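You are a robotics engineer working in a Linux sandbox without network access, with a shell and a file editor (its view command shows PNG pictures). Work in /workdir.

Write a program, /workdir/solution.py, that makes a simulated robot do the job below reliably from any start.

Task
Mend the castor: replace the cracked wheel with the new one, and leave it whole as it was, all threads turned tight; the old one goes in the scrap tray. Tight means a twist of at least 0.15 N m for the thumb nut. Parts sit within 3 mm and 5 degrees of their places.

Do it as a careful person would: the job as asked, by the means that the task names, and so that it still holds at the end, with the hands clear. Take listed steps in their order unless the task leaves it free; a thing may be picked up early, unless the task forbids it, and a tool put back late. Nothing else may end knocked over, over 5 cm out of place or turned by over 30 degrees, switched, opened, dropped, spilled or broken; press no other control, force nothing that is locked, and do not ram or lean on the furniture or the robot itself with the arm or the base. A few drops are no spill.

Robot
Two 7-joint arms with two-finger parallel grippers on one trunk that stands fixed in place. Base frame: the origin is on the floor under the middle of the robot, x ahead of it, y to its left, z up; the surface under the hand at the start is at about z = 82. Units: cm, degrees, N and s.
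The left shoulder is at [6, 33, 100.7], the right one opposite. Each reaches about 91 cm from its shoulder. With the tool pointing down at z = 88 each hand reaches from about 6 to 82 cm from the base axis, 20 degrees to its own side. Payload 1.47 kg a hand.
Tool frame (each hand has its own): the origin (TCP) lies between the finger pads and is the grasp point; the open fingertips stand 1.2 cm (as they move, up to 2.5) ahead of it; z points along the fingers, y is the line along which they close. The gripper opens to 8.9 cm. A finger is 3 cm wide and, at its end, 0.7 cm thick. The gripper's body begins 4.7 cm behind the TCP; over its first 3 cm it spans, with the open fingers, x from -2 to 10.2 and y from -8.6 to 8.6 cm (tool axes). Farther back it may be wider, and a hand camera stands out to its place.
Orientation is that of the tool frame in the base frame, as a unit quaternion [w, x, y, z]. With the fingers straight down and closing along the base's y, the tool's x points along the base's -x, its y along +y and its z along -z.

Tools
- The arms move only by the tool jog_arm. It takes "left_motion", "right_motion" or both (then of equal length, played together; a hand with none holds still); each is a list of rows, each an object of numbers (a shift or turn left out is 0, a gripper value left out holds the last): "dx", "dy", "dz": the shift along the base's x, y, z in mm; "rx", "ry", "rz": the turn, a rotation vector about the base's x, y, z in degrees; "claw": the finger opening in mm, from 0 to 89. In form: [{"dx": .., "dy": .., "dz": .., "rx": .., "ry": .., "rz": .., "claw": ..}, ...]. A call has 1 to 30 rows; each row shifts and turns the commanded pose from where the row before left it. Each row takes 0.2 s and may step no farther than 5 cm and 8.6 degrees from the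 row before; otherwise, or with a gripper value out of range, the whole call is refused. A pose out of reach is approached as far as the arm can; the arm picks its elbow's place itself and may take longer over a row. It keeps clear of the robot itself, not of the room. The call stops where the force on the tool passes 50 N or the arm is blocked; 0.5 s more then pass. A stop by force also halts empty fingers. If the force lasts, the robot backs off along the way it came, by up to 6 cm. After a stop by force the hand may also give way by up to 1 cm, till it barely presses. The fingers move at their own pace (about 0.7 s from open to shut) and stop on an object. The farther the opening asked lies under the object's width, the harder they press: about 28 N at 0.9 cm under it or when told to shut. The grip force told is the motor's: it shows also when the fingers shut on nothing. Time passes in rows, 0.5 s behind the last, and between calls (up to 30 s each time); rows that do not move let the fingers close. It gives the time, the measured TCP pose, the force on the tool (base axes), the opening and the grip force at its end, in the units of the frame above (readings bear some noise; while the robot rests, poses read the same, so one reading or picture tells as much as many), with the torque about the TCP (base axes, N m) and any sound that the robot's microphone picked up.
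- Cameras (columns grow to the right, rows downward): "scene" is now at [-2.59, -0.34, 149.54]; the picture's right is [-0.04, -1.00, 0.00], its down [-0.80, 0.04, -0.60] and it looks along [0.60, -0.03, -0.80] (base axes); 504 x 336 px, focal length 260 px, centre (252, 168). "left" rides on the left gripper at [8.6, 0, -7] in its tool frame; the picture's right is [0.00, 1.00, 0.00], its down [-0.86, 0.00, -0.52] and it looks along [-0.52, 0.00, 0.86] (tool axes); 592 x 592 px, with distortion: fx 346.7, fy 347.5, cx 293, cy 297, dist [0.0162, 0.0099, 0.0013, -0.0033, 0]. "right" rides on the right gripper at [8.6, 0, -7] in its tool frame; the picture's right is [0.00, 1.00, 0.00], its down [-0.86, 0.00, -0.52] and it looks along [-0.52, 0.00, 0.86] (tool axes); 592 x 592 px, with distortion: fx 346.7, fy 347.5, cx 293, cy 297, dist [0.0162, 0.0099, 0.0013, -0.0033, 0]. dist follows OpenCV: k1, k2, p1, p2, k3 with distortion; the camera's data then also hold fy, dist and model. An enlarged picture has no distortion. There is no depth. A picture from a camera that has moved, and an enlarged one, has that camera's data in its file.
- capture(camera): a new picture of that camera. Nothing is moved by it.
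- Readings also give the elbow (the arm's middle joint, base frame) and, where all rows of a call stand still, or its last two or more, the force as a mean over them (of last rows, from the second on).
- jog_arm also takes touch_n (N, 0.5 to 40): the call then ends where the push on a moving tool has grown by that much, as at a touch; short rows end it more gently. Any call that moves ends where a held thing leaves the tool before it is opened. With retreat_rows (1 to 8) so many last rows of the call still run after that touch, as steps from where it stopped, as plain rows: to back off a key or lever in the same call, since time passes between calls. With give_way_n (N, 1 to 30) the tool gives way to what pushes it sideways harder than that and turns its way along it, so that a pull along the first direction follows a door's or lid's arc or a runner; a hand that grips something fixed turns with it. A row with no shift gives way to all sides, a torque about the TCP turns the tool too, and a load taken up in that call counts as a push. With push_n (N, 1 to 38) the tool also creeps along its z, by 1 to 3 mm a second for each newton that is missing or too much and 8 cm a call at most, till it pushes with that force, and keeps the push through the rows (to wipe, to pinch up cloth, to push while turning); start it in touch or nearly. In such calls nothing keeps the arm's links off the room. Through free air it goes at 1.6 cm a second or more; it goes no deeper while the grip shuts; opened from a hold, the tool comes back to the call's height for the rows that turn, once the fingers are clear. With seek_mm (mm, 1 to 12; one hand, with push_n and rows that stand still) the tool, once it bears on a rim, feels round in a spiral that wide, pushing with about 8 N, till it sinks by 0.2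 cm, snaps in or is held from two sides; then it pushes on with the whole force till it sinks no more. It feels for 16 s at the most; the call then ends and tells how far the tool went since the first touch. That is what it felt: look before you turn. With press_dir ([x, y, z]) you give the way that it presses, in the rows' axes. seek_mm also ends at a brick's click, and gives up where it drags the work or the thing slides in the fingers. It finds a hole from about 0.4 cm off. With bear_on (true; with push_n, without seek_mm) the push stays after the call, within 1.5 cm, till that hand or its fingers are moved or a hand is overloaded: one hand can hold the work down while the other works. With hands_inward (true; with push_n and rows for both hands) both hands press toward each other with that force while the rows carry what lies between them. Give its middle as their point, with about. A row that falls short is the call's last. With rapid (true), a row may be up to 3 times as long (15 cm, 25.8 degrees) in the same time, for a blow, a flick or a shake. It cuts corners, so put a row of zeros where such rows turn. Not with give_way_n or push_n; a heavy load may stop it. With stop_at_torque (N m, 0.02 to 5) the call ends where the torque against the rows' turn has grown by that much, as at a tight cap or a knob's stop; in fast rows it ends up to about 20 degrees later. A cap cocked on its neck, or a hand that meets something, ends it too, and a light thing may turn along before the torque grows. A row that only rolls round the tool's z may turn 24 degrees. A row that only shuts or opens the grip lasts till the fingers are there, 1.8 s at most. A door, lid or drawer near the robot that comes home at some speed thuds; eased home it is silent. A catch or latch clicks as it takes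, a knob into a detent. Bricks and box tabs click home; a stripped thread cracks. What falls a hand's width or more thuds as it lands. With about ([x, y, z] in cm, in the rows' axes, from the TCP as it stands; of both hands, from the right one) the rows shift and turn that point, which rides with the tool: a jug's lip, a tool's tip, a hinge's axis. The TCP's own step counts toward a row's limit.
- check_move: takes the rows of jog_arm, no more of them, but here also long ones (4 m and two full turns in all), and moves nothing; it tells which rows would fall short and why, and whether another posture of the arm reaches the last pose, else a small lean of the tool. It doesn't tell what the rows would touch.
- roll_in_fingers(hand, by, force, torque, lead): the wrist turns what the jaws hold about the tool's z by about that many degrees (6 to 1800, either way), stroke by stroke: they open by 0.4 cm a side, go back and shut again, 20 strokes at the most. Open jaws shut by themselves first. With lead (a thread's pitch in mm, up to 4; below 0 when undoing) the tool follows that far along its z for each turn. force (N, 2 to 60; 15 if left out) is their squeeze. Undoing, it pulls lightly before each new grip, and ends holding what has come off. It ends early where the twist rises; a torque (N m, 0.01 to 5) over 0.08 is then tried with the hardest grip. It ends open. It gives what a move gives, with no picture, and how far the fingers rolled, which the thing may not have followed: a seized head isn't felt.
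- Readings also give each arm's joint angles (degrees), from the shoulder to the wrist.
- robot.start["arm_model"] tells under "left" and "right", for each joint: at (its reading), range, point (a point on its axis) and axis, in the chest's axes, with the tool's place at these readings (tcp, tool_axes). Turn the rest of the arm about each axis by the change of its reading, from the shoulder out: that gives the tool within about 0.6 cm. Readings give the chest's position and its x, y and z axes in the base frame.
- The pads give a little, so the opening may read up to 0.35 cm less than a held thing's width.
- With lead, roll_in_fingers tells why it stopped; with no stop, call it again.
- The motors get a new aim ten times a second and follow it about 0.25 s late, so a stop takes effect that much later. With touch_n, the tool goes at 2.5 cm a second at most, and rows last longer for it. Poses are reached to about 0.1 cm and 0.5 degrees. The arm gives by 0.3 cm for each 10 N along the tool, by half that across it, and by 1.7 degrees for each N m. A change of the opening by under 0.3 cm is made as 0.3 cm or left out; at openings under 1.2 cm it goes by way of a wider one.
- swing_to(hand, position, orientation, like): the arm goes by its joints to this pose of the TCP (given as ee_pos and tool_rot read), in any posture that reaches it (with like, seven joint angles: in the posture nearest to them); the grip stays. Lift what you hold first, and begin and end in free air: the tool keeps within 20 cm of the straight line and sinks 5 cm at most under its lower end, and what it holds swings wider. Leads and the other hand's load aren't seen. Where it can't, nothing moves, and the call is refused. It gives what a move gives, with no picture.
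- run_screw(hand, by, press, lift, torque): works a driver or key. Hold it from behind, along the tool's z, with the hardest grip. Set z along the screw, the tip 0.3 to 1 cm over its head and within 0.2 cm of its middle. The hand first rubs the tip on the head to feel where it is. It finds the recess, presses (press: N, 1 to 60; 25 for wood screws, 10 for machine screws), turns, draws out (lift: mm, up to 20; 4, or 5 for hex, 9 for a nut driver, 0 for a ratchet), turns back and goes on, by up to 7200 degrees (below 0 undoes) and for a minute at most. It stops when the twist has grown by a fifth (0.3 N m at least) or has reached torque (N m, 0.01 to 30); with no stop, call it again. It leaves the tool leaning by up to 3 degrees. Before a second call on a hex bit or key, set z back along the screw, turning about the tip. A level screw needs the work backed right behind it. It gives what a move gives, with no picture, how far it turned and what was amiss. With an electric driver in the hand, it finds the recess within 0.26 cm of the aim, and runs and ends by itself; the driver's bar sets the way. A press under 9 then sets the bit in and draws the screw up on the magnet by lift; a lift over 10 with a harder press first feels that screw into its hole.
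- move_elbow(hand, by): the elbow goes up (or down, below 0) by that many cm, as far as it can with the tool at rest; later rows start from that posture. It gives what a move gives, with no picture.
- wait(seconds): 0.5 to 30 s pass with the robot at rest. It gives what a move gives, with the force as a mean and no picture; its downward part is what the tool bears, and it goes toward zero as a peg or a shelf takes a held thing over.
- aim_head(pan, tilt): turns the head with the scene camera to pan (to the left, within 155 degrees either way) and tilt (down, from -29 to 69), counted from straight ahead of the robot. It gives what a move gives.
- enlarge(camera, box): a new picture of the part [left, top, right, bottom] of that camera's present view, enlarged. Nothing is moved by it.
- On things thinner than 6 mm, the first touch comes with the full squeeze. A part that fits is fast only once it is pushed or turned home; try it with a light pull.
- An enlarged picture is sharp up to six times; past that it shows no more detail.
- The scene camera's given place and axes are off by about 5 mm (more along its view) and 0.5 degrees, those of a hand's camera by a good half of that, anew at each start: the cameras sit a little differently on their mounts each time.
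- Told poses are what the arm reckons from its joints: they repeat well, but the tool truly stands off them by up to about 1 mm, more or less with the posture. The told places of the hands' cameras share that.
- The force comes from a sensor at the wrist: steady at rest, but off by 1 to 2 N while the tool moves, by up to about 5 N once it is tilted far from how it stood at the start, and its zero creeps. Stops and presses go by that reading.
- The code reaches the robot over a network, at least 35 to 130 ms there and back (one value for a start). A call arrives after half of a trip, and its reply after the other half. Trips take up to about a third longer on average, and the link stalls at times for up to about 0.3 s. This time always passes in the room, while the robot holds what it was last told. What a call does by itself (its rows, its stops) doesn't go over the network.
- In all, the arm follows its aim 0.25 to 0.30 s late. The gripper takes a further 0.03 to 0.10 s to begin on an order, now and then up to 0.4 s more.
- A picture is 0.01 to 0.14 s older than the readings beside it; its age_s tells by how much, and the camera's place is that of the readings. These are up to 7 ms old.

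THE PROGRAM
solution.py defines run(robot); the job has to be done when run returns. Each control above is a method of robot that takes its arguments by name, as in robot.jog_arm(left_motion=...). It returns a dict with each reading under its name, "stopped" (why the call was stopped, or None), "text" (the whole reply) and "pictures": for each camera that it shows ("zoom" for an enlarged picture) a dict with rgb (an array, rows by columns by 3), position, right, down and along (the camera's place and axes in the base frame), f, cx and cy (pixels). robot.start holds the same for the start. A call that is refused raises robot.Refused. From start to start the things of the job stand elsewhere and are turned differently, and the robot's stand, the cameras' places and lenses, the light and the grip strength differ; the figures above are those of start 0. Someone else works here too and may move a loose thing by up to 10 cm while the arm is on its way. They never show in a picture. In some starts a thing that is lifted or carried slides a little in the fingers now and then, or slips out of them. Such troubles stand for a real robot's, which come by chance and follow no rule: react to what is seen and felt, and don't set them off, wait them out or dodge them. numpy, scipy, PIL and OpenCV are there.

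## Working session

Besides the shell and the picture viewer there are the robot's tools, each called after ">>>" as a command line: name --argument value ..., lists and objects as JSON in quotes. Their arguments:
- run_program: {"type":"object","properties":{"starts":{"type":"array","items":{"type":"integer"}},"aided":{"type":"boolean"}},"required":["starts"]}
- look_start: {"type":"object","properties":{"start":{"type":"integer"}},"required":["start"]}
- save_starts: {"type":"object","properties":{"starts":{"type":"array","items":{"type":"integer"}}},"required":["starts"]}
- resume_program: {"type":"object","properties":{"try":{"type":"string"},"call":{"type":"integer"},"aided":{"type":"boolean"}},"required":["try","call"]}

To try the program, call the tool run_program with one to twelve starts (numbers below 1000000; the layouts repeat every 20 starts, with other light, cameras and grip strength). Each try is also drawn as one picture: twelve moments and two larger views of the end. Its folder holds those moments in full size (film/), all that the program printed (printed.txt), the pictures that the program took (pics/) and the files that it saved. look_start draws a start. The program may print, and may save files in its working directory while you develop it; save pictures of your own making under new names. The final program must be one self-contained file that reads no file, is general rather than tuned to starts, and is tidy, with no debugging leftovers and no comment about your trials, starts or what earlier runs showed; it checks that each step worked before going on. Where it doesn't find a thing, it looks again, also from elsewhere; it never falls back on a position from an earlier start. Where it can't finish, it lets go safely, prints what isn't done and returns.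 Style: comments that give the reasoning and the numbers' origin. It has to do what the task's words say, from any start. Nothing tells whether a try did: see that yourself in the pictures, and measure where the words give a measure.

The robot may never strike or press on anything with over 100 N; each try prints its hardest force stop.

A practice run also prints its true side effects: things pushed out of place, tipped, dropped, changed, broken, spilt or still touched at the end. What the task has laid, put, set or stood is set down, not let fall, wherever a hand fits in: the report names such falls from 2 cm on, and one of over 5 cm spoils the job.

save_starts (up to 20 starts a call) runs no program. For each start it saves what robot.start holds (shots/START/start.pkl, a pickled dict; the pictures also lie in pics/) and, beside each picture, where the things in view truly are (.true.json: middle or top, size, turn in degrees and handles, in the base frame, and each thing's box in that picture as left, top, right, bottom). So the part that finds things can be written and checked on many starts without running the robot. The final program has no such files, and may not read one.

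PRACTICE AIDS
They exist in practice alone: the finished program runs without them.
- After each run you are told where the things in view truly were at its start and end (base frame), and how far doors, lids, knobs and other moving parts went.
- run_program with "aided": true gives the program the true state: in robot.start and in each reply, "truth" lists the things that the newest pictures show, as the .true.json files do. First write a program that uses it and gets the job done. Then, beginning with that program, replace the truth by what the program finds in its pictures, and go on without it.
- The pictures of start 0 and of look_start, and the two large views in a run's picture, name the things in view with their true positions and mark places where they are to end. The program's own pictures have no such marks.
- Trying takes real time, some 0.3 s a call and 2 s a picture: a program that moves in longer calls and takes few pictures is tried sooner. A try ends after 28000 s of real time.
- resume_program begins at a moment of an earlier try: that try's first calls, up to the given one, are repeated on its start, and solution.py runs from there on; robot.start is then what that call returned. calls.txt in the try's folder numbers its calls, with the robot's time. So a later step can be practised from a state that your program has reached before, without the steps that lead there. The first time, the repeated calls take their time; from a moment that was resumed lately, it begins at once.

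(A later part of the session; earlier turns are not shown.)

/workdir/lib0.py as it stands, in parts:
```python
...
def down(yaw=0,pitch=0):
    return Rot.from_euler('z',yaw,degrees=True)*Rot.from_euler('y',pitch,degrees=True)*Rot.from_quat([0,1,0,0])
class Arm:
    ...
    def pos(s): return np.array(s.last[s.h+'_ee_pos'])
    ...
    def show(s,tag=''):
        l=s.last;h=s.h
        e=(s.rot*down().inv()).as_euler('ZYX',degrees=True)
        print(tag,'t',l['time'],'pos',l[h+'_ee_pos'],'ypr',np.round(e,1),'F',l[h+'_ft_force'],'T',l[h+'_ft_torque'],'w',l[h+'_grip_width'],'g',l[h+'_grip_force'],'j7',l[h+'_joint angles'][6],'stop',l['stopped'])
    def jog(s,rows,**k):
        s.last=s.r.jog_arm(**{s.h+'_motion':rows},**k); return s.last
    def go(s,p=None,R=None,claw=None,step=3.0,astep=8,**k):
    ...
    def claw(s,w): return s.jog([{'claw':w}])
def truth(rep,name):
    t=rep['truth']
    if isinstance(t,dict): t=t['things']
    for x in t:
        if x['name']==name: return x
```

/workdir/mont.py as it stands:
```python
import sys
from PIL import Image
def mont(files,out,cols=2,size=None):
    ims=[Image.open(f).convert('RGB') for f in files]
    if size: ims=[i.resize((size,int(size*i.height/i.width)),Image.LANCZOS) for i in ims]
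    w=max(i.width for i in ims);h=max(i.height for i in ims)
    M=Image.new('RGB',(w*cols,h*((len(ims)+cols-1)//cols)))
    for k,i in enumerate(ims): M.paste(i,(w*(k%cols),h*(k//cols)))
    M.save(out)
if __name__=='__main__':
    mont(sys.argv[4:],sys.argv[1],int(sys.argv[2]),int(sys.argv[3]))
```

>>> resume_program --try "003_start0" --call 55 --aided true

```text
start 0: the program ran to its end; ended at 290 s after 15 calls; force stops 0; side effects: wh nut is still touched; picture: runs/004_start0/film.png
truly, at the start (base frame, cm): wheel middle [52.7, -17.7, 83.1], turned -7.0 degrees; black cover plate middle [49.7, 2.0, 87.3], turned -90.0 degrees; thumb nut middle [48.0, 2.0, 88.5], turned -90.0 degrees; cracked wheel middle [48.0, 2.0, 85.8], turned -90.0 degrees; scrap top [48.0, 20.0, 82.4], turned -90.0 degrees; scrap tray middle [48.0, 20.0, 83.2], turned -90.0 degrees; castor housing middle [49.0, 2.0, 85.4], turned -90.0 degrees; pen pot middle [63.0, 6.0, 86.9], turned 90.0 degrees; sponge middle [63.0, -10.0, 83.6]; silver binder clip arm middle [63.9, -22.3, 83.4], turned to -0.0 degrees (shut 0.0, open 30.0); black binder clip arm middle [62.1, -29.7, 83.4], turned to -0.0 degrees (shut 0.0, open 30.0); silver binder clip middle [64.0, -23.1, 82.7], turned -170.0 degrees; black binder clip middle [61.3, -30.0, 82.7], turned 110.0 degrees; sharpener crank middle [73.0, 27.6, 93.2], turned to 0.0 degrees (shut 0.0, open 360.0)
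truly, at the end (base frame, cm): wheel middle [52.7, -17.7, 83.1], turned -7.0 degrees; black cover plate middle [49.7, 2.0, 87.3], turned -90.0 degrees; thumb nut middle [48.0, 2.0, 92.9], turned 122.0 degrees; cracked wheel middle [48.0, 2.0, 85.8], turned -90.0 degrees; scrap top [48.0, 20.0, 82.4], turned -90.0 degrees; castor housing middle [49.0, 2.0, 85.4], turned -90.0 degrees; pen pot middle [63.0, 6.0, 86.9], turned 90.0 degrees; scrap tray middle [48.0, 20.0, 83.2], turned -90.0 degrees; sponge middle [63.0, -10.0, 83.6]; silver binder clip arm middle [63.9, -22.3, 83.4], turned to -0.0 degrees (shut 0.0, open 30.0); silver binder clip middle [64.0, -23.1, 82.7], turned -170.0 degrees; white marking chalk middle [72.8, -20.1, 82.3], turned 115.0 degrees; sharpener crank middle [73.0, 27.6, 93.2], turned to 0.0 degrees (shut 0.0, open 360.0); black binder clip arm middle [62.1, -29.7, 83.4], turned to -0.0 degrees (shut 0.0, open 30.0); black binder clip middle [61.3, -30.0, 82.7], turned 110.0 degrees; red pencil middle [86.0, 0.0, 82.4], turned 158.0 degrees
truly, parts that move: silver binder clip arm turns from 0 (shut) to 30 (open) degrees: -0 at the start, -0 to -0 on the way, -0 at the end; black binder clip arm turns from 0 (shut) to 30 (open) degrees: -0 at the start, -0 to -0 on the way, -0 at the end; sharpener crank turns from 0 (shut) to 360 (open) degrees: 0 at the start, 0 to 0 on the way, 0 at the end
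 t 141.5 pos [48.04, 2.0, 90.77] ypr [ 0.3 -0.1  0.3] F [-0.4, -0.2, 0.2] T [0.02, -0.07, 0.0] w 4.08 g 0.0 j7 -136.4 stop None
, tilt: [-2.6, 53.0]
fingers rolled: -360.0
strokes: 3
{'name': 'thumb nut', 'centre': [48.0, 2.0, 88.7], 'size': [2.8, 2.7, 1.5], 'yaw': -108.0, 'tilt': 0, 'foot_top_z': [88.0, 89.5]} [49.0, 2.0, 85.4]
 t 174.4 pos [48.05, 2.02, 90.93] ypr [0.2 0.2 0.1] F [-0.4, -0.2, 0.3] T [0.02, -0.06, 0.0] w 4.08 g 0.1 j7 -134.0 stop None
, tilt: [-2.6, 53.0]
fingers rolled: -360.0
strokes: 3
{'name': 'thumb nut', 'centre': [48.0, 2.0, 88.9], 'size': [2.8, 2.7, 1.5], 'yaw': -108.0, 'tilt': 0, 'foot_top_z': [88.1, 89.6]} [49.0, 2.0, 85.4]
 t 206.9 pos [47.97, 2.05, 91.14] ypr [ 0.3  0.  -0.5] F [-0.2, 0.1, 0.4] T [-0.02, -0.02, -0.01] w 4.08 g 0.1 j7 -128.7 stop None
, tilt: [-2.6, 53.0]
fingers rolled: -360.0
strokes: 3
{'name': 'thumb nut', 'centre': [48.0, 2.0, 89.0], 'size': [2.8, 2.7, 1.5], 'yaw': -108.0, 'tilt': 0, 'foot_top_z': [88.2, 89.7]} [49.0, 2.0, 85.4]
 t 239.5 pos [48.06, 2.06, 91.33] ypr [ 0.3 -0.3 -0.3] F [-0.6, -0.1, 0.4] T [0.01, -0.08, -0.01] w 4.08 g 0.1 j7 -128.8 stop None
, tilt: [-2.6, 53.0]
fingers rolled: -360.0
strokes: 3
{'name': 'thumb nut', 'centre': [48.0, 2.0, 89.1], 'size': [2.8, 2.7, 1.5], 'yaw': -107.0, 'tilt': 0, 'foot_top_z': [88.4, 89.9]} [49.0, 2.0, 85.4]
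 t 271.8 pos [48.05, 2.05, 91.49] ypr [ 0.5 -0.3  0.1] F [-0.6, 0.0, 0.2] T [0.01, -0.09, 0.0] w 4.08 g 0.1 j7 -129.2 stop None
, tilt: [-2.6, 53.0]
fingers rolled: -360.0
strokes: 3
{'name': 'thumb nut', 'centre': [48.0, 2.0, 89.2], 'size': [2.8, 2.7, 1.5], 'yaw': -108.0, 'tilt': 0, 'foot_top_z': [88.5, 90.0]} [49.0, 2.0, 85.4]
 t 288.8 pos [48.03, 2.03, 92.17] ypr [50.4 -0.4 -0.5] F [-0.8, -0.3, -0.4] T [0.05, -0.13, 0.0] w 2.65 g 27.6 j7 -175.5 stop it has come off its thread and is still held
, tilt: [-2.6, 53.0]
fingers rolled: -230.0
strokes: 2
stopped: it has come off its thread and is still held
{'name': 'thumb nut', 'centre': [48.0, 2.0, 89.9], 'size': [2.8, 2.7, 1.5], 'yaw': 122.0, 'tilt': 1, 'foot_top_z': [89.1, 90.6]} [49.0, 2.0, 85.4]
 t 289.6 pos [47.99, 2.0, 95.19] ypr [50.4 -0.4 -0.5] F [-0.6, -0.3, -0.5] T [0.04, -0.11, 0.0] w 2.65 g 28.3 j7 -175.3 stop None
{'name': 'thumb nut', 'centre': [48.0, 2.0, 92.9], 'size': [2.8, 2.7, 1.5], 'yaw': 122.0, 'tilt': 1, 'foot_top_z': [92.1, 93.7]}
```

```bash
cd /workdir; tail -3 runs/004_start0/calls.txt; cat lib0.py > solution.py; cat >> solution.py <<'E'
def run(robot):
    R=Arm(robot,'right'); L=Arm(robot,'left')
    def look(n=None,box=[146,200,446,500]):
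        r=robot.enlarge(camera='right',box=box)
        if n: print(truth(r,n))
        return r
    def setdown(z):
        R.go([R.pos[0],R.pos[1],z+0.5]); R.jog([{'dz':-1}]*10,touch_n=2); R.show('down')
    R.go([37,-3,95],down()); setdown(85.0); R.claw(45); R.go(R.pos+[0,0,4]); look('thumb nut'); R.go([37,-3,95],claw=62)
    R.go([49.75,2,93]); look(); R.go([49.75,2,89.3]); R.show(); R.claw(35); R.show(); look('black cover plate')
    R.go(R.pos+[0,0,3],step=0.3,touch_n=10); R.show(); look('black cover plate')
    R.go([37,7,92.3]); setdown(84.4); R.claw(62); R.go(R.pos+[0,0,4]); look('black cover plate'); R.go([37,7,94],claw=72)
    R.go([48,2,93]); look(); R.go([48,2,87.2]); R.show(); R.claw(40); R.show(); look('cracked wheel')
    R.go(R.pos+[0,0,6],step=0.3,touch_n=10); R.show(); look('cracked wheel')
    R.go([48,20,93]); setdown(84.9); R.claw(70); R.go(R.pos+[0,0,9]); look('cracked wheel')
    R.go([48,2,93]); look()
    R.go([37.8,2,95.8],down(0,-30)); look(box=[176,176,416,416])
    R.go([52.7,-17.7,95],down()); R.go([52.7,-17.7,89]); look('wheel')
    R.go([52.7,-17.7,84.6]); R.claw(40); R.show(); look('wheel')
    R.go([52.7,-17.7,92.5]); R.go([48,2,92.5]); R.go([48,2,91.8]); R.show(); look('wheel')
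E
```

```text
68 289.6 s jog_arm
69 289.7 s capture
70 289.8 s enlarge
```

>>> resume_program --try "004_start0" --call 70 --aided true

```text
start 0: the program ran to its end; ended at 342 s after 48 calls; force stops 0; side effects: none; picture: runs/005_start0/film.png
truly, at the start (base frame, cm): wheel middle [52.7, -17.7, 83.1], turned -7.0 degrees; black cover plate middle [49.7, 2.0, 87.3], turned -90.0 degrees; thumb nut middle [48.0, 2.0, 88.5], turned -90.0 degrees; cracked wheel middle [48.0, 2.0, 85.8], turned -90.0 degrees; scrap top [48.0, 20.0, 82.4], turned -90.0 degrees; scrap tray middle [48.0, 20.0, 83.2], turned -90.0 degrees; castor housing middle [49.0, 2.0, 85.4], turned -90.0 degrees; pen pot middle [63.0, 6.0, 86.9], turned 90.0 degrees; sponge middle [63.0, -10.0, 83.6]; silver binder clip arm middle [63.9, -22.3, 83.4], turned to -0.0 degrees (shut 0.0, open 30.0); black binder clip arm middle [62.1, -29.7, 83.4], turned to -0.0 degrees (shut 0.0, open 30.0); silver binder clip middle [64.0, -23.1, 82.7], turned -170.0 degrees; black binder clip middle [61.3, -30.0, 82.7], turned 110.0 degrees; sharpener crank middle [73.0, 27.6, 93.2], turned to 0.0 degrees (shut 0.0, open 360.0)
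truly, at the end (base frame, cm): wheel middle [49.3, -11.0, 83.1], turned -1.0 degrees; black cover plate middle [37.1, 7.0, 82.4], turned -90.0 degrees; thumb nut middle [37.0, -3.0, 82.7], turned 72.0 degrees; cracked wheel middle [48.0, 20.1, 83.5], turned -90.0 degrees; scrap top [48.0, 20.0, 82.4], turned -90.0 degrees; castor housing middle [49.0, 2.0, 85.4], turned -90.0 degrees; pen pot middle [63.0, 6.0, 86.9], turned 90.0 degrees; scrap tray middle [48.0, 20.0, 83.2], turned -90.0 degrees; sponge middle [63.0, -10.0, 83.6]; silver binder clip arm middle [63.9, -22.3, 83.4], turned to -0.0 degrees (shut 0.0, open 30.0); silver binder clip middle [64.0, -23.1, 82.7], turned -170.0 degrees; white marking chalk middle [72.8, -20.1, 82.3], turned 115.0 degrees; black binder clip arm middle [62.1, -29.7, 83.4], turned to -0.0 degrees (shut 0.0, open 30.0); sharpener crank middle [73.0, 27.6, 93.2], turned to 0.0 degrees (shut 0.0, open 360.0); black binder clip middle [61.3, -30.0, 82.7], turned 110.0 degrees; red pencil middle [86.0, 0.0, 82.4], turned 158.0 degrees
truly, parts that move: silver binder clip arm turns from 0 (shut) to 30 (open) degrees: -0 at the start, -0 to -0 on the way, -0 at the end; black binder clip arm turns from 0 (shut) to 30 (open) degrees: -0 at the start, -0 to -0 on the way, -0 at the end; sharpener crank turns from 0 (shut) to 360 (open) degrees: 0 at the start, 0 to 0 on the way, 0 at the end
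entre': [49.7, 2.0, 87.3], 'size': [5.0, 6.9, 0.8], 'yaw': -90.0, 'tilt': 0, 'foot_top_z': [86.9, 87.7]}
 t 304.4 pos [49.75, 1.95, 92.3] ypr [0.1 0.1 0.1] F [-0.7, -0.4, -0.4] T [0.05, -0.1, -0.01] w 5.0 g 27.4 j7 -126.1 stop None
{'name': 'black cover plate', 'centre': [49.8, 1.9, 90.3], 'size': [5.0, 6.9, 0.8], 'yaw': -90.0, 'tilt': 0, 'foot_top_z': [89.9, 90.8]}
down t 309.5 pos [37.0, 7.03, 84.4] ypr [0.1 0.1 0.1] F [-0.7, -0.6, 0.5] T [0.09, -0.1, -0.01] w 5.0 g 27.5 j7 -109.2 stop stopped in row 8 (right hand): the force on the tool changed by as much as was asked; the commanded pose now lies on the row's line, as far along as the tool got
{'name': 'black cover plate', 'centre': [37.1, 7.0, 82.4], 'size': [5.0, 6.9, 0.8], 'yaw': -90.0, 'tilt': 0, 'foot_top_z': [82.0, 82.8]}
 t 315.1 pos [47.95, 2.07, 87.22] ypr [0.2 0.1 0.1] F [-0.4, -0.4, 0.0] T [0.07, -0.06, 0.01] w 7.2 g 0.0 j7 -122.6 stop None
 t 316.3 pos [47.97, 2.02, 87.21] ypr [0.1 0.1 0.1] F [-0.8, -0.9, 0.2] T [0.09, -0.08, 0.0] w 5.6 g 28.6 j7 -122.6 stop None
{'name': 'cracked wheel', 'centre': [48.0, 2.0, 85.8], 'size': [5.6, 5.3, 2.2], 'yaw': -90.0, 'tilt': 0, 'foot_top_z': [84.7, 86.9]}
 t 320.9 pos [47.97, 1.99, 93.21] ypr [ 0.1 -0.   0.1] F [-0.7, -0.7, -0.7] T [0.1, -0.1, 0.0] w 5.6 g 27.8 j7 -125.6 stop None
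{'name': 'cracked wheel', 'centre': [48.0, 2.0, 91.8], 'size': [5.6, 5.3, 2.2], 'yaw': -90.0, 'tilt': 0, 'foot_top_z': [90.7, 92.9]}
down t 326.2 pos [47.95, 20.07, 84.93] ypr [0.2 0.  0. ] F [-0.8, -0.5, 0.5] T [0.09, -0.12, 0.0] w 5.6 g 27.7 j7 -113.2 stop stopped in row 8 (right hand): the force on the tool changed by as much as was asked; the commanded pose now lies on the row's line, as far along as the tool got
{'name': 'cracked wheel', 'centre': [48.0, 20.1, 83.5], 'size': [5.6, 5.3, 2.2], 'yaw': -90.0, 'tilt': 0, 'foot_top_z': [82.4, 84.6]}
{'name': 'wheel', 'centre': [50.3, -12.8, 83.1], 'size': [5.6, 5.3, 2.2], 'yaw': -2.0, 'tilt': 0, 'foot_top_z': [82.0, 84.2]}
 t 337.8 pos [52.65, -17.77, 84.55] ypr [-0.   0.1 -0.1] F [-0.8, -0.6, 0.2] T [0.09, -0.12, 0.0] w 3.95 g 0.1 j7 -155.3 stop None
{'name': 'wheel', 'centre': [49.3, -11.0, 83.1], 'size': [5.6, 5.3, 2.2], 'yaw': -1.0, 'tilt': 0, 'foot_top_z': [82.0, 84.2]}
 t 341.8 pos [48.05, 2.03, 91.88] ypr [-0.   0.1 -0.1] F [-0.9, -0.4, 0.0] T [0.06, -0.14, -0.01] w 3.95 g 0.0 j7 -131.4 stop None
{'name': 'wheel', 'centre': [49.3, -11.0, 83.1], 'size': [5.6, 5.3, 2.2], 'yaw': -1.0, 'tilt': 0, 'foot_top_z': [82.0, 84.2]}
```

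```bash
cd /workdir; ls runs/005_start0/pics | tr '\n' ' '; python3 mont.py pics/a.png 4 480 runs/004_start0/pics/*zoom.png $(ls runs/005_start0/pics/*zoom.png|tail -14); tail -22 runs/005_start0/calls.txt
```

```text
091_zoom.json 091_zoom.png 097_zoom.json 097_zoom.png 100_zoom.json 100_zoom.png 103_zoom.json 103_zoom.png 106_zoom.json 106_zoom.png 112_zoom.json 112_zoom.png 115_zoom.json 115_zoom.png 118_zoom.json 118_zoom.png 121_zoom.json 121_zoom.png 127_zoom.json 127_zoom.png 129_zoom.json 129_zoom.png 131_zoom.json 131_zoom.png 134_zoom.json 134_zoom.png 137_zoom.json 137_zoom.png 142_zoom.json 142_zoom.png 97 320.9 s jog_arm
98 320.9 s enlarge
99 322.9 s jog_arm
100 324.1 s jog_arm
101 326.2 s jog_arm
102 327.2 s jog_arm
103 328.5 s jog_arm
104 328.6 s enlarge
105 330.6 s jog_arm
106 330.6 s enlarge
107 332.1 s jog_arm
108 332.2 s enlarge
109 334.6 s jog_arm
110 335.6 s jog_arm
111 335.6 s enlarge
112 336.6 s jog_arm
113 337.8 s jog_arm
114 337.8 s enlarge
115 339.0 s jog_arm
116 341.0 s jog_arm
117 341.8 s jog_arm
118 341.8 s enlarge
```

View /workdir/pics/a.png

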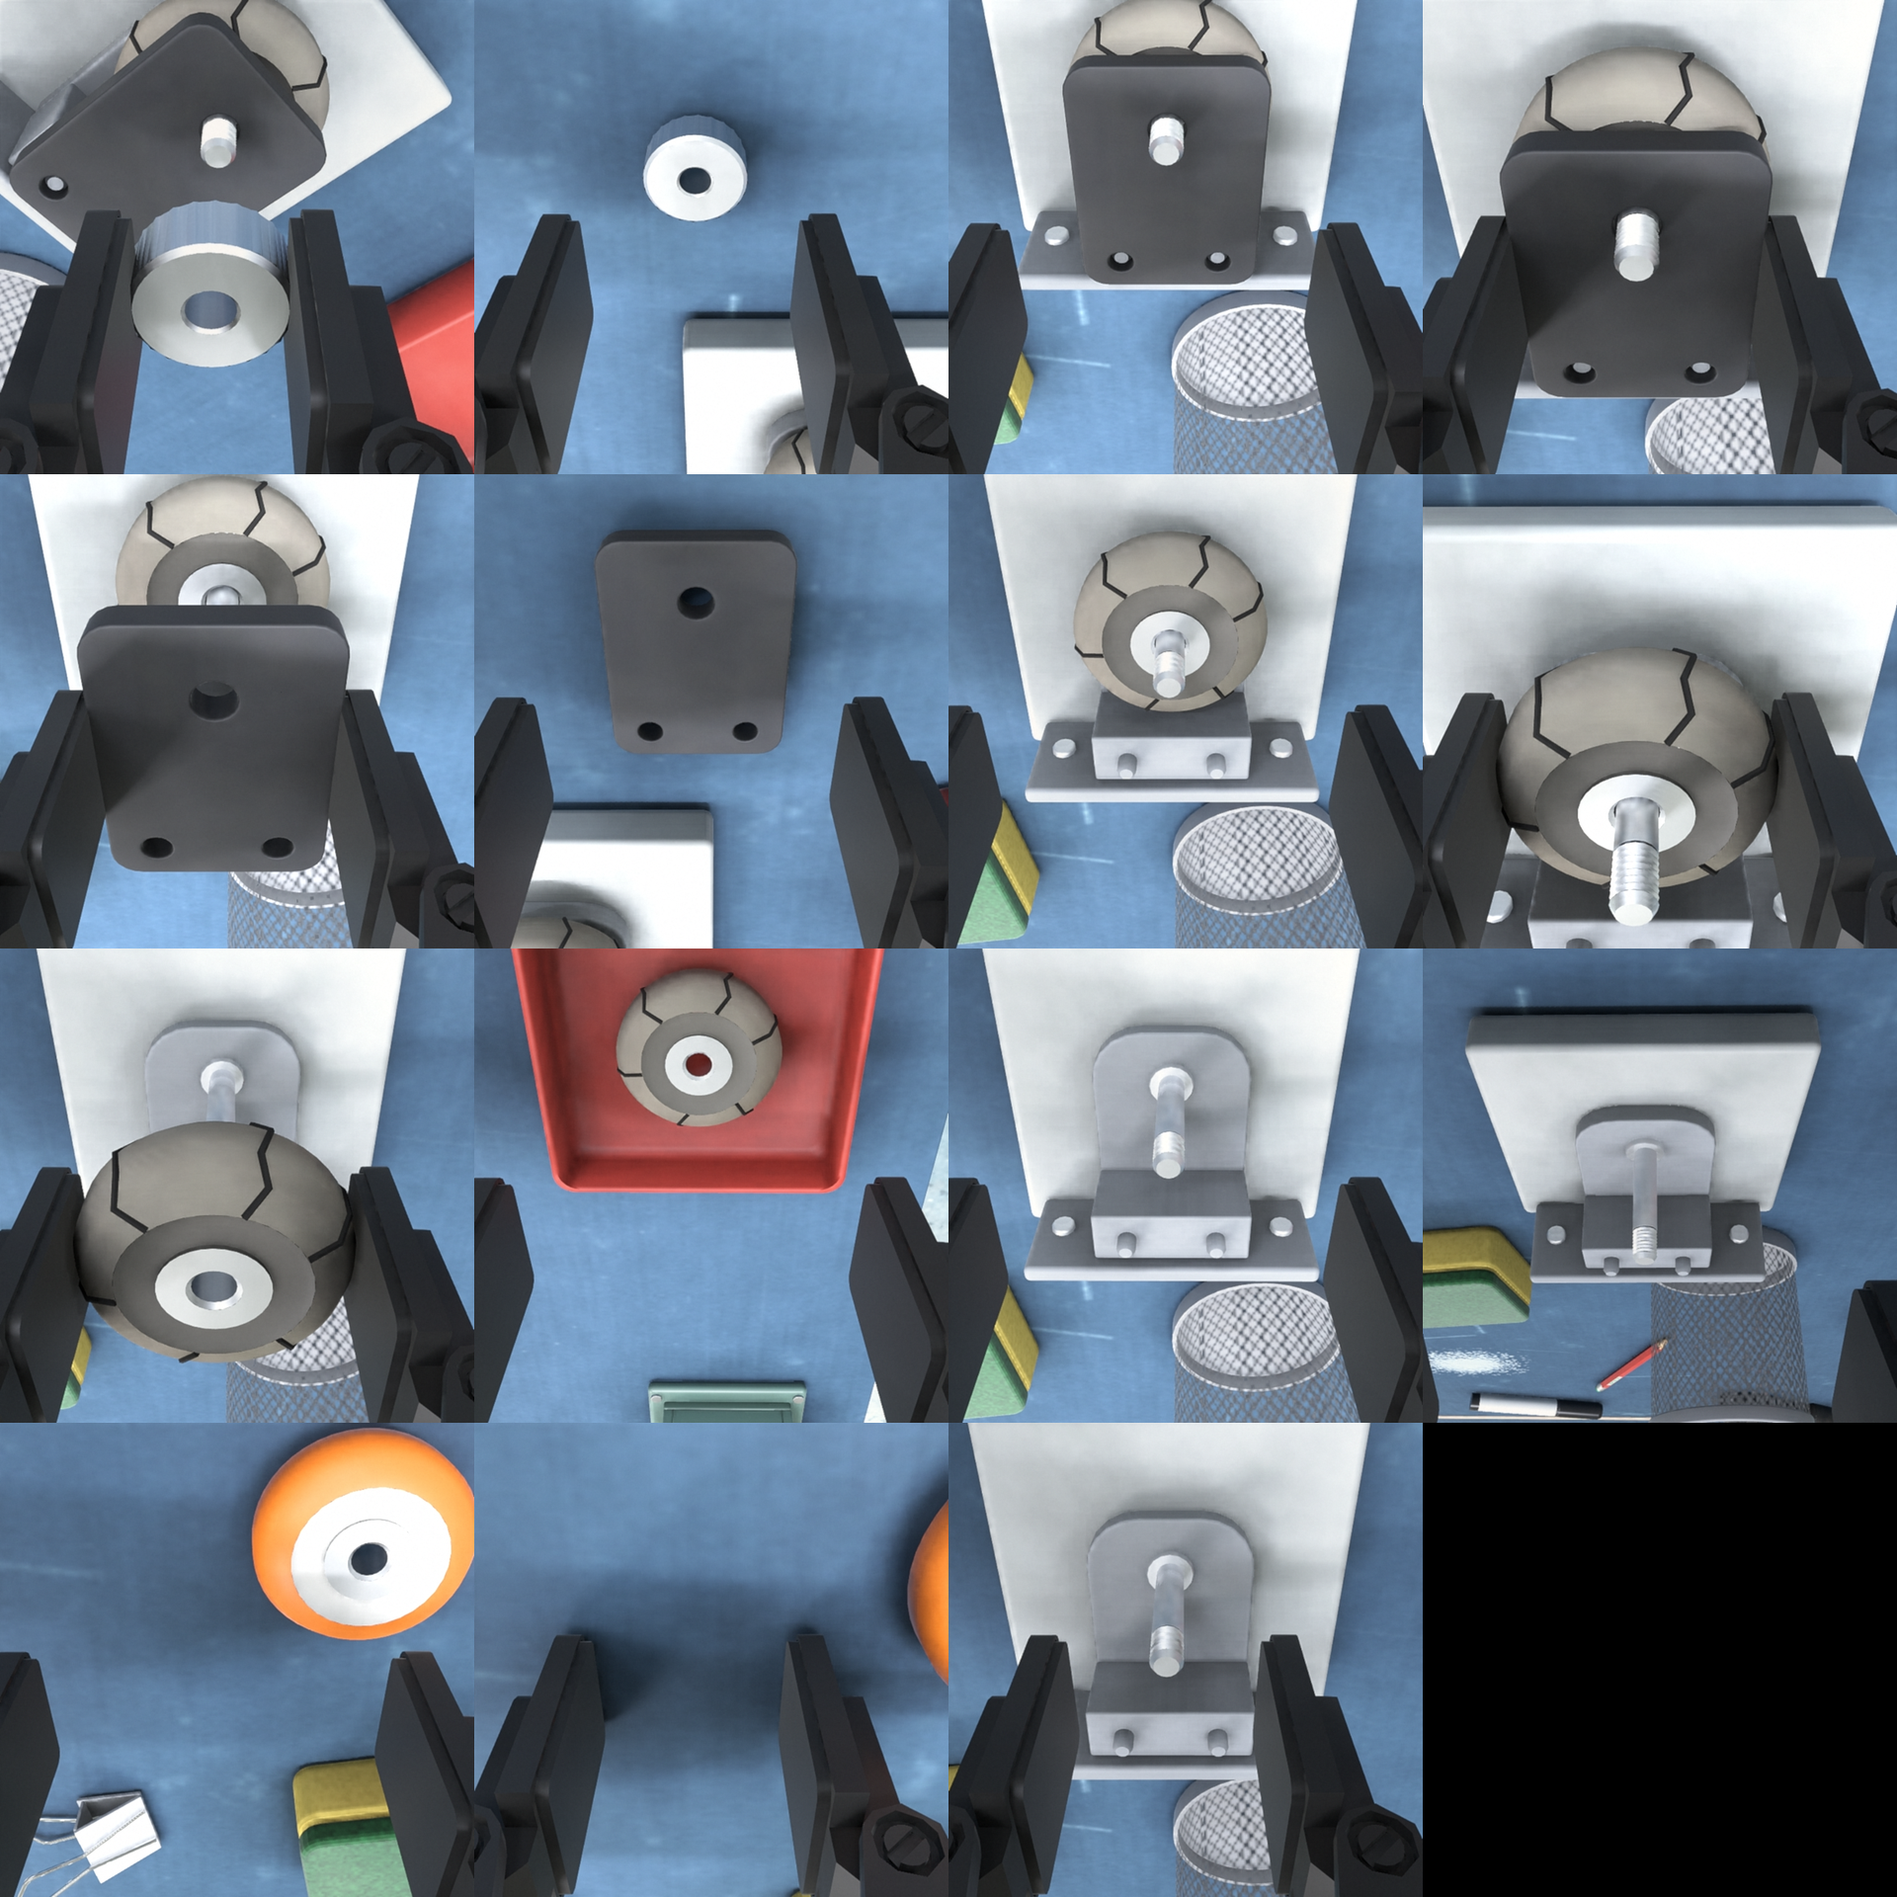

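```bash
cd /workdir; cat lib0.py > solution.py; cat >> solution.py <<'E'
def run(robot):
    R=Arm(robot,'right'); L=Arm(robot,'left')
    def look(n=None,box=[146,200,446,500]):
        r=robot.enlarge(camera='right',box=box)
        if n: print(truth(r,n), truth(r,'castor housing'))
        return r
    def fine(p,Rm=None):
        for i in range(3):
            R.go(p,down() if Rm is None else Rm)
            if np.linalg.norm((R.pos-p)[:2])<0.02: break
    def probe(p,offs,n):
        for o in offs:
            fine(np.array(p)+[o[0],o[1],0],down(o[2] if len(o)>2 else 0))
            a=R.pos
            R.jog([{'dz':-1}]*n,touch_n=8)
            l=R.last
            print(o,a,'->',l['right_ee_pos'],l['right_ft_force'],bool(l['stopped']))
            R.go([R.pos[0],R.pos[1],p[2]])
    R.go([49.3,-11,92],claw=72); R.go([49.3,-11,89]); look('wheel')
    R.go([49.3,-11,84.6]); R.claw(40); R.show(); look('wheel')
    R.go([49.3,-11,92.5]); R.go([48,2,92.5]); R.go([48,2,91.6]); R.show(); look('wheel')
    probe([48,2,91.6],[(0,0),(.08,0),(-.08,0),(0,.15),(0,-.15),(0,.22),(0,.3),(0,.4)],14)
    look('wheel')
    fine([48,2,91.6]); R.jog([{'dz':-1.7}]*30,touch_n=8); R.show(); look('wheel'); R.claw(70); R.go([48,2,93]); look('wheel')
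    R.go([37.1,7,93],claw=62); R.go([37.1,7,88]); look('black cover plate'); fine([37.1,7,85.5]); R.go([37.1,7,84.42]); R.claw(35); R.show()
    R.go([37.1,7,92]); R.go([49.75,2,92]); look('black cover plate')
    probe([49.75,2,91.5],[(0,0),(.08,0),(-.08,0),(0,.15),(0,-.15),(0,.22),(0,0,2),(0,0,-3)],24)
    look('black cover plate')
    fine([49.75,2,91.5]); R.jog([{'dz':-1}]*26,touch_n=8); R.show(); look('black cover plate'); R.claw(62); R.go([49.75,2,93]); look('black cover plate')
    R.go([37,-3,93],claw=45); R.go([37,-3,88]); look('thumb nut'); fine([37,-3,86]); R.go([37,-3,84.8]); R.claw(15); R.show()
    R.go([37,-3,92.5]); R.go([48,2,92.5]); look('thumb nut')
    probe([48,2,91.9],[(0,0),(.08,0),(-.08,0),(0,.15),(0,-.15),(0,.22),(0,.3)],10)
    fine([48,2,91.9]); look('thumb nut')
E
```

```text
(no output)
```

>>> resume_program --try "005_start0" --call 118 --aided true

```text
start 0: the program ran to its end; ended at 538 s after 160 calls; force stops 0; side effects: wh nut is still touched; picture: runs/006_start0/film.png
truly, at the start (base frame, cm): wheel middle [52.7, -17.7, 83.1], turned -7.0 degrees; black cover plate middle [49.7, 2.0, 87.3], turned -90.0 degrees; thumb nut middle [48.0, 2.0, 88.5], turned -90.0 degrees; cracked wheel middle [48.0, 2.0, 85.8], turned -90.0 degrees; scrap top [48.0, 20.0, 82.4], turned -90.0 degrees; scrap tray middle [48.0, 20.0, 83.2], turned -90.0 degrees; castor housing middle [49.0, 2.0, 85.4], turned -90.0 degrees; pen pot middle [63.0, 6.0, 86.9], turned 90.0 degrees; sponge middle [63.0, -10.0, 83.6]; silver binder clip arm middle [63.9, -22.3, 83.4], turned to -0.0 degrees (shut 0.0, open 30.0); black binder clip arm middle [62.1, -29.7, 83.4], turned to -0.0 degrees (shut 0.0, open 30.0); silver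 binder clip middle [64.0, -23.1, 82.7], turned -170.0 degrees; black binder clip middle [61.3, -30.0, 82.7], turned 110.0 degrees; sharpener crank middle [73.0, 27.6, 93.2], turned to 0.0 degrees (shut 0.0, open 360.0)
truly, at the end (base frame, cm): wheel middle [47.8, 1.8, 85.8], turned 0.0 degrees; black cover plate middle [40.6, 4.5, 83.4], turned -79.0 degrees; thumb nut middle [48.0, 2.0, 89.9], turned 72.0 degrees; cracked wheel middle [48.0, 20.0, 83.5], turned -96.0 degrees; scrap top [48.0, 20.0, 82.4], turned -90.0 degrees; castor housing middle [48.8, 1.8, 85.4], turned -88.0 degrees; pen pot middle [63.0, 6.0, 86.9], turned 90.0 degrees; scrap tray middle [48.0, 20.0, 83.2], turned -90.0 degrees; sponge middle [63.0, -10.0, 83.6]; silver binder clip arm middle [63.9, -22.3, 83.4], turned to -0.0 degrees (shut 0.0, open 30.0); silver binder clip middle [64.0, -23.1, 82.7], turned -170.0 degrees; white marking chalk middle [72.8, -20.1, 82.3], turned 115.0 degrees; black binder clip arm middle [62.1, -29.7, 83.4], turned to -0.0 degrees (shut 0.0, open 30.0); sharpener crank middle [73.0, 27.6, 93.2], turned to 0.0 degrees (shut 0.0, open 360.0); black binder clip middle [61.3, -30.0, 82.7], turned 110.0 degrees; red pencil middle [86.0, 0.0, 82.4], turned 158.0 degrees
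truly, parts that move: silver binder clip arm turns from 0 (shut) to 30 (open) degrees: -0 at the start, -0 to -0 on the way, -0 at the end; black binder clip arm turns from 0 (shut) to 30 (open) degrees: -0 at the start, -0 to -0 on the way, -0 at the end; sharpener crank turns from 0 (shut) to 360 (open) degrees: 0 at the start, 0 to 0 on the way, 0 at the end
, 6.9, 0.8], 'yaw': -76.0, 'tilt': 16, 'foot_top_z': [82.0, 85.0]} {'name': 'castor housing', 'centre': [49.0, 2.0, 85.4], 'size': [11.0, 11.0, 6.8], 'yaw': -90.0, 'tilt': 0, 'foot_top_z': [82.0, 88.8]}
 t 483.8 pos [49.78, 2.01, 89.31] ypr [-0.1 -0.2  0. ] F [-0.8, -0.6, 1.0] T [0.04, -0.06, -0.01] w 3.55 g 0.3 j7 -130.3 stop stopped in row 26 (right hand): the force on the tool changed by as much as was asked; the commanded pose now lies on the row's line, as far along as the tool got
{'name': 'black cover plate', 'centre': [40.9, 4.7, 83.5], 'size': [5.0, 6.9, 0.8], 'yaw': -76.0, 'tilt': 16, 'foot_top_z': [82.0, 85.0]} {'name': 'castor housing', 'centre': [49.0, 2.0, 85.4], 'size': [11.0, 11.0, 6.8], 'yaw': -90.0, 'tilt': 0, 'foot_top_z': [82.0, 88.8]}
{'name': 'black cover plate', 'centre': [40.9, 4.7, 83.5], 'size': [5.0, 6.9, 0.8], 'yaw': -76.0, 'tilt': 16, 'foot_top_z': [82.0, 85.0]} {'name': 'castor housing', 'centre': [49.0, 2.0, 85.4], 'size': [11.0, 11.0, 6.8], 'yaw': -90.0, 'tilt': 0, 'foot_top_z': [82.0, 88.8]}
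{'name': 'thumb nut', 'centre': [37.0, -3.0, 82.7], 'size': [2.8, 2.7, 1.5], 'yaw': 72.0, 'tilt': 0, 'foot_top_z': [82.0, 83.5]} {'name': 'castor housing', 'centre': [49.0, 2.0, 85.4], 'size': [11.0, 11.0, 6.8], 'yaw': -90.0, 'tilt': 0, 'foot_top_z': [82.0, 88.8]}
 t 492.9 pos [36.98, -2.93, 84.74] ypr [ 0.3 -0.3  0.3] F [-0.4, -0.4, 0.3] T [0.07, -0.08, -0.02] w 2.67 g 28.4 j7 -133.7 stop None
{'name': 'thumb nut', 'centre': [48.1, 2.0, 90.5], 'size': [2.8, 2.7, 1.5], 'yaw': 72.0, 'tilt': 1, 'foot_top_z': [89.7, 91.3]} {'name': 'castor housing', 'centre': [49.0, 2.0, 85.4], 'size': [11.0, 11.0, 6.8], 'yaw': -90.0, 'tilt': 0, 'foot_top_z': [82.0, 88.8]}
(0, 0) [47.95  2.   91.82] -> [47.97, 2.0, 91.22] [-2.3, -1.9, 6.1] False
(0.08, 0) [48.18  2.01 91.99] -> [48.08, 1.99, 91.45] [-1.2, -0.3, 0.1] True
(-0.08, 0) [47.93  2.   91.94] -> [47.9, 1.98, 91.23] [-2.1, -2.5, 6.1] False
(0, 0.15) [48.04  2.19 91.89] -> [48.05, 2.21, 91.56] [-0.3, -0.4, 0.4] True
(0, -0.15) [47.99  1.83 91.84] -> [47.9, 1.96, 91.21] [0.0, 2.5, 0.2] True
(0, 0.22) [48.02  2.29 91.83] -> [48.04, 2.28, 91.55] [-0.4, -0.3, 0.6] True
(0, 0.3) [48.04  2.25 91.89] -> [48.04, 2.27, 91.54] [-0.5, -0.6, 0.8] True
{'name': 'thumb nut', 'centre': [48.0, 2.0, 89.9], 'size': [2.8, 2.7, 1.5], 'yaw': 72.0, 'tilt': 0, 'foot_top_z': [89.2, 90.7]} {'name': 'castor housing', 'centre': [48.8, 1.8, 85.4], 'size': [11.0, 11.0, 6.8], 'yaw': -88.0, 'tilt': 0, 'foot_top_z': [82.0, 88.8]}
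```

```bash
cd /workdir; sed -e "s/'size': \[[^]]*\], //g; s/'name': //g; s/'centre': //g; s/'foot_top_z'//g" runs/006_start0/printed.txt | cut -c1-220; tail -2 runs/006_start0/calls.txt
```

```text
{'wheel', [49.3, -11.0, 83.1], 'yaw': -1.0, 'tilt': 0, : [82.0, 84.2]} {'castor housing', [49.0, 2.0, 85.4], 'yaw': -90.0, 'tilt': 0, : [82.0, 88.8]}
 t 346.6 pos [49.26, -11.01, 84.56] ypr [0.  0.1 0. ] F [-0.8, -0.5, 0.2] T [0.06, -0.13, -0.01] w 5.33 g 27.6 j7 -145.9 stop None
{'wheel', [49.3, -11.0, 83.1], 'yaw': 0.0, 'tilt': 0, : [82.0, 84.2]} {'castor housing', [49.0, 2.0, 85.4], 'yaw': -90.0, 'tilt': 0, : [82.0, 88.8]}
 t 350.3 pos [47.97, 2.03, 91.59] ypr [ 0.  -0.2 -0.1] F [-0.6, -0.5, -0.5] T [0.07, -0.08, 0.0] w 5.33 g 27.9 j7 -131.0 stop None
{'wheel', [48.1, 2.0, 90.1], 'yaw': 0.0, 'tilt': 1, : [89.0, 91.3]} {'castor housing', [49.0, 2.0, 85.4], 'yaw': -90.0, 'tilt': 0, : [82.0, 88.8]}
(0, 0) [48.02  2.   91.64] -> [48.02, 2.01, 91.19] [-1.1, -0.5, -0.1] True
(0.08, 0) [48.11  2.04 91.67] -> [48.01, 2.03, 91.19] [-1.1, -0.6, 0.3] True
(-0.08, 0) [47.88  1.98 91.6 ] -> [47.91, 2.0, 90.17] [-0.7, -0.6, -0.5] False
(0, 0.15) [48.01  2.16 91.52] -> [47.96, 2.17, 91.26] [-1.1, -1.1, 0.0] True
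(0, -0.15) [48.02  1.84 91.62] -> [47.91, 1.95, 90.32] [-0.7, 2.6, 1.8] False
(0, 0.22) [48.04  2.28 91.59] -> [47.97, 2.21, 91.31] [-1.2, -0.9, 0.3] True
(0, 0.3) [48.07  2.38 91.66] -> [48.09, 2.39, 91.38] [-0.7, -0.5, 0.8] True
(0, 0.4) [48.03  2.39 91.66] -> [48.03, 2.39, 91.38] [-0.9, -0.7, 0.5] True
{'wheel', [48.1, 2.4, 90.1], 'yaw': -1.0, 'tilt': 0, : [89.0, 91.2]} {'castor housing', [49.0, 2.0, 85.4], 'yaw': -90.0, 'tilt': 0, : [82.0, 88.8]}
 t 401.0 pos [47.98, 2.02, 91.16] ypr [-0.3  0.   0.1] F [-1.1, -0.7, -0.5] T [0.08, -0.1, 0.0] w 5.33 g 28.6 j7 -130.8 stop stopped in row 6 (right hand): the force on the tool changed by as much as was asked; the comma
{'wheel', [48.0, 2.0, 89.7], 'yaw': -1.0, 'tilt': 0, : [88.6, 90.8]} {'castor housing', [49.0, 2.0, 85.4], 'yaw': -90.0, 'tilt': 0, : [82.0, 88.8]}
{'wheel', [48.0, 2.0, 85.8], 'yaw': -2.0, 'tilt': 0, : [84.7, 86.9]} {'castor housing', [49.0, 2.0, 85.4], 'yaw': -90.0, 'tilt': 0, : [82.0, 88.8]}
{'black cover plate', [37.1, 7.0, 82.4], 'yaw': -90.0, 'tilt': 0, : [82.0, 82.8]} {'castor housing', [49.0, 2.0, 85.4], 'yaw': -90.0, 'tilt': 0, : [82.0, 88.8]}
 t 409.7 pos [37.1, 6.98, 84.39] ypr [-0.3 -0.2  0. ] F [-0.9, -0.8, 0.4] T [0.07, -0.1, 0.0] w 5.0 g 27.7 j7 -115.8 stop None
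{'black cover plate', [40.9, 4.7, 83.5], 'yaw': -76.0, 'tilt': 16, : [82.0, 85.0]} {'castor housing', [49.0, 2.0, 85.4], 'yaw': -90.0, 'tilt': 0, : [82.0, 88.8]}
(0, 0) [49.75  1.99 91.54] -> [49.77, 1.99, 89.3] [-1.1, -1.0, 3.3] False
(0.08, 0) [49.81  2.   91.54] -> [49.83, 2.04, 89.33] [-1.4, -1.0, 3.7] False
(-0.08, 0) [49.62  1.97 91.51] -> [49.74, 2.06, 89.3] [-1.1, -1.1, 3.6] False
(0, 0.15) [49.76  2.15 91.51] -> [49.8, 2.15, 89.31] [0.0, -1.0, 3.4] False
(0, -0.15) [49.73  1.8  91.52] -> [49.73, 1.85, 89.32] [-0.8, 0.3, 2.7] False
(0, 0.22) [49.81  2.17 91.49] -> [49.85, 2.22, 89.34] [-1.0, -1.1, 3.6] False
(0, 0, 2) [49.76  1.99 91.59] -> [49.74, 2.03, 89.32] [-0.7, -0.8, 2.1] False
(0, 0, -3) [49.78  1.98 91.51] -> [49.81, 2.01, 89.32] [-1.7, -1.4, 3.9] False
{'black cover plate', [40.9, 4.7, 83.5], 'yaw': -76.0, 'tilt': 16, : [82.0, 85.0]} {'castor housing', [49.0, 2.0, 85.4], 'yaw': -90.0, 'tilt': 0, : [82.0, 88.8]}
 t 483.8 pos [49.78, 2.01, 89.31] ypr [-0.1 -0.2  0. ] F [-0.8, -0.6, 1.0] T [0.04, -0.06, -0.01] w 3.55 g 0.3 j7 -130.3 stop stopped in row 26 (right hand): the force on the tool changed by as much as was asked; the com
{'black cover plate', [40.9, 4.7, 83.5], 'yaw': -76.0, 'tilt': 16, : [82.0, 85.0]} {'castor housing', [49.0, 2.0, 85.4], 'yaw': -90.0, 'tilt': 0, : [82.0, 88.8]}
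{'black cover plate', [40.9, 4.7, 83.5], 'yaw': -76.0, 'tilt': 16, : [82.0, 85.0]} {'castor housing', [49.0, 2.0, 85.4], 'yaw': -90.0, 'tilt': 0, : [82.0, 88.8]}
{'thumb nut', [37.0, -3.0, 82.7], 'yaw': 72.0, 'tilt': 0, : [82.0, 83.5]} {'castor housing', [49.0, 2.0, 85.4], 'yaw': -90.0, 'tilt': 0, : [82.0, 88.8]}
 t 492.9 pos [36.98, -2.93, 84.74] ypr [ 0.3 -0.3  0.3] F [-0.4, -0.4, 0.3] T [0.07, -0.08, -0.02] w 2.67 g 28.4 j7 -133.7 stop None
{'thumb nut', [48.1, 2.0, 90.5], 'yaw': 72.0, 'tilt': 1, : [89.7, 91.3]} {'castor housing', [49.0, 2.0, 85.4], 'yaw': -90.0, 'tilt': 0, : [82.0, 88.8]}
(0, 0) [47.95  2.   91.82] -> [47.97, 2.0, 91.22] [-2.3, -1.9, 6.1] False
(0.08, 0) [48.18  2.01 91.99] -> [48.08, 1.99, 91.45] [-1.2, -0.3, 0.1] True
(-0.08, 0) [47.93  2.   91.94] -> [47.9, 1.98, 91.23] [-2.1, -2.5, 6.1] False
(0, 0.15) [48.04  2.19 91.89] -> [48.05, 2.21, 91.56] [-0.3, -0.4, 0.4] True
(0, -0.15) [47.99  1.83 91.84] -> [47.9, 1.96, 91.21] [0.0, 2.5, 0.2] True
(0, 0.22) [48.02  2.29 91.83] -> [48.04, 2.28, 91.55] [-0.4, -0.3, 0.6] True
(0, 0.3) [48.04  2.25 91.89] -> [48.04, 2.27, 91.54] [-0.5, -0.6, 0.8] True
{'thumb nut', [48.0, 2.0, 89.9], 'yaw': 72.0, 'tilt': 0, : [89.2, 90.7]} {'castor housing', [48.8, 1.8, 85.4], 'yaw': -88.0, 'tilt': 0, : [82.0, 88.8]}
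277 537.9 s jog_arm
278 537.9 s enlarge
```

```bash
cd /workdir; python3 mont.py pics/a.png 4 480 $(ls runs/006_start0/pics/*zoom.png|tail -14); grep -n enlarge runs/006_start0/calls.txt | tail -14
```

```text
121:121 344.4 s enlarge
124:124 346.6 s enlarge
128:128 350.4 s enlarge
168:168 396.8 s enlarge
173:173 401.1 s enlarge
176:176 402.9 s enlarge
179:179 405.5 s enlarge
187:187 412.3 s enlarge
222:222 476.9 s enlarge
225:225 483.9 s enlarge
228:228 486.1 s enlarge
231:231 488.8 s enlarge
239:239 495.9 s enlarge
278:278 537.9 s enlarge
```

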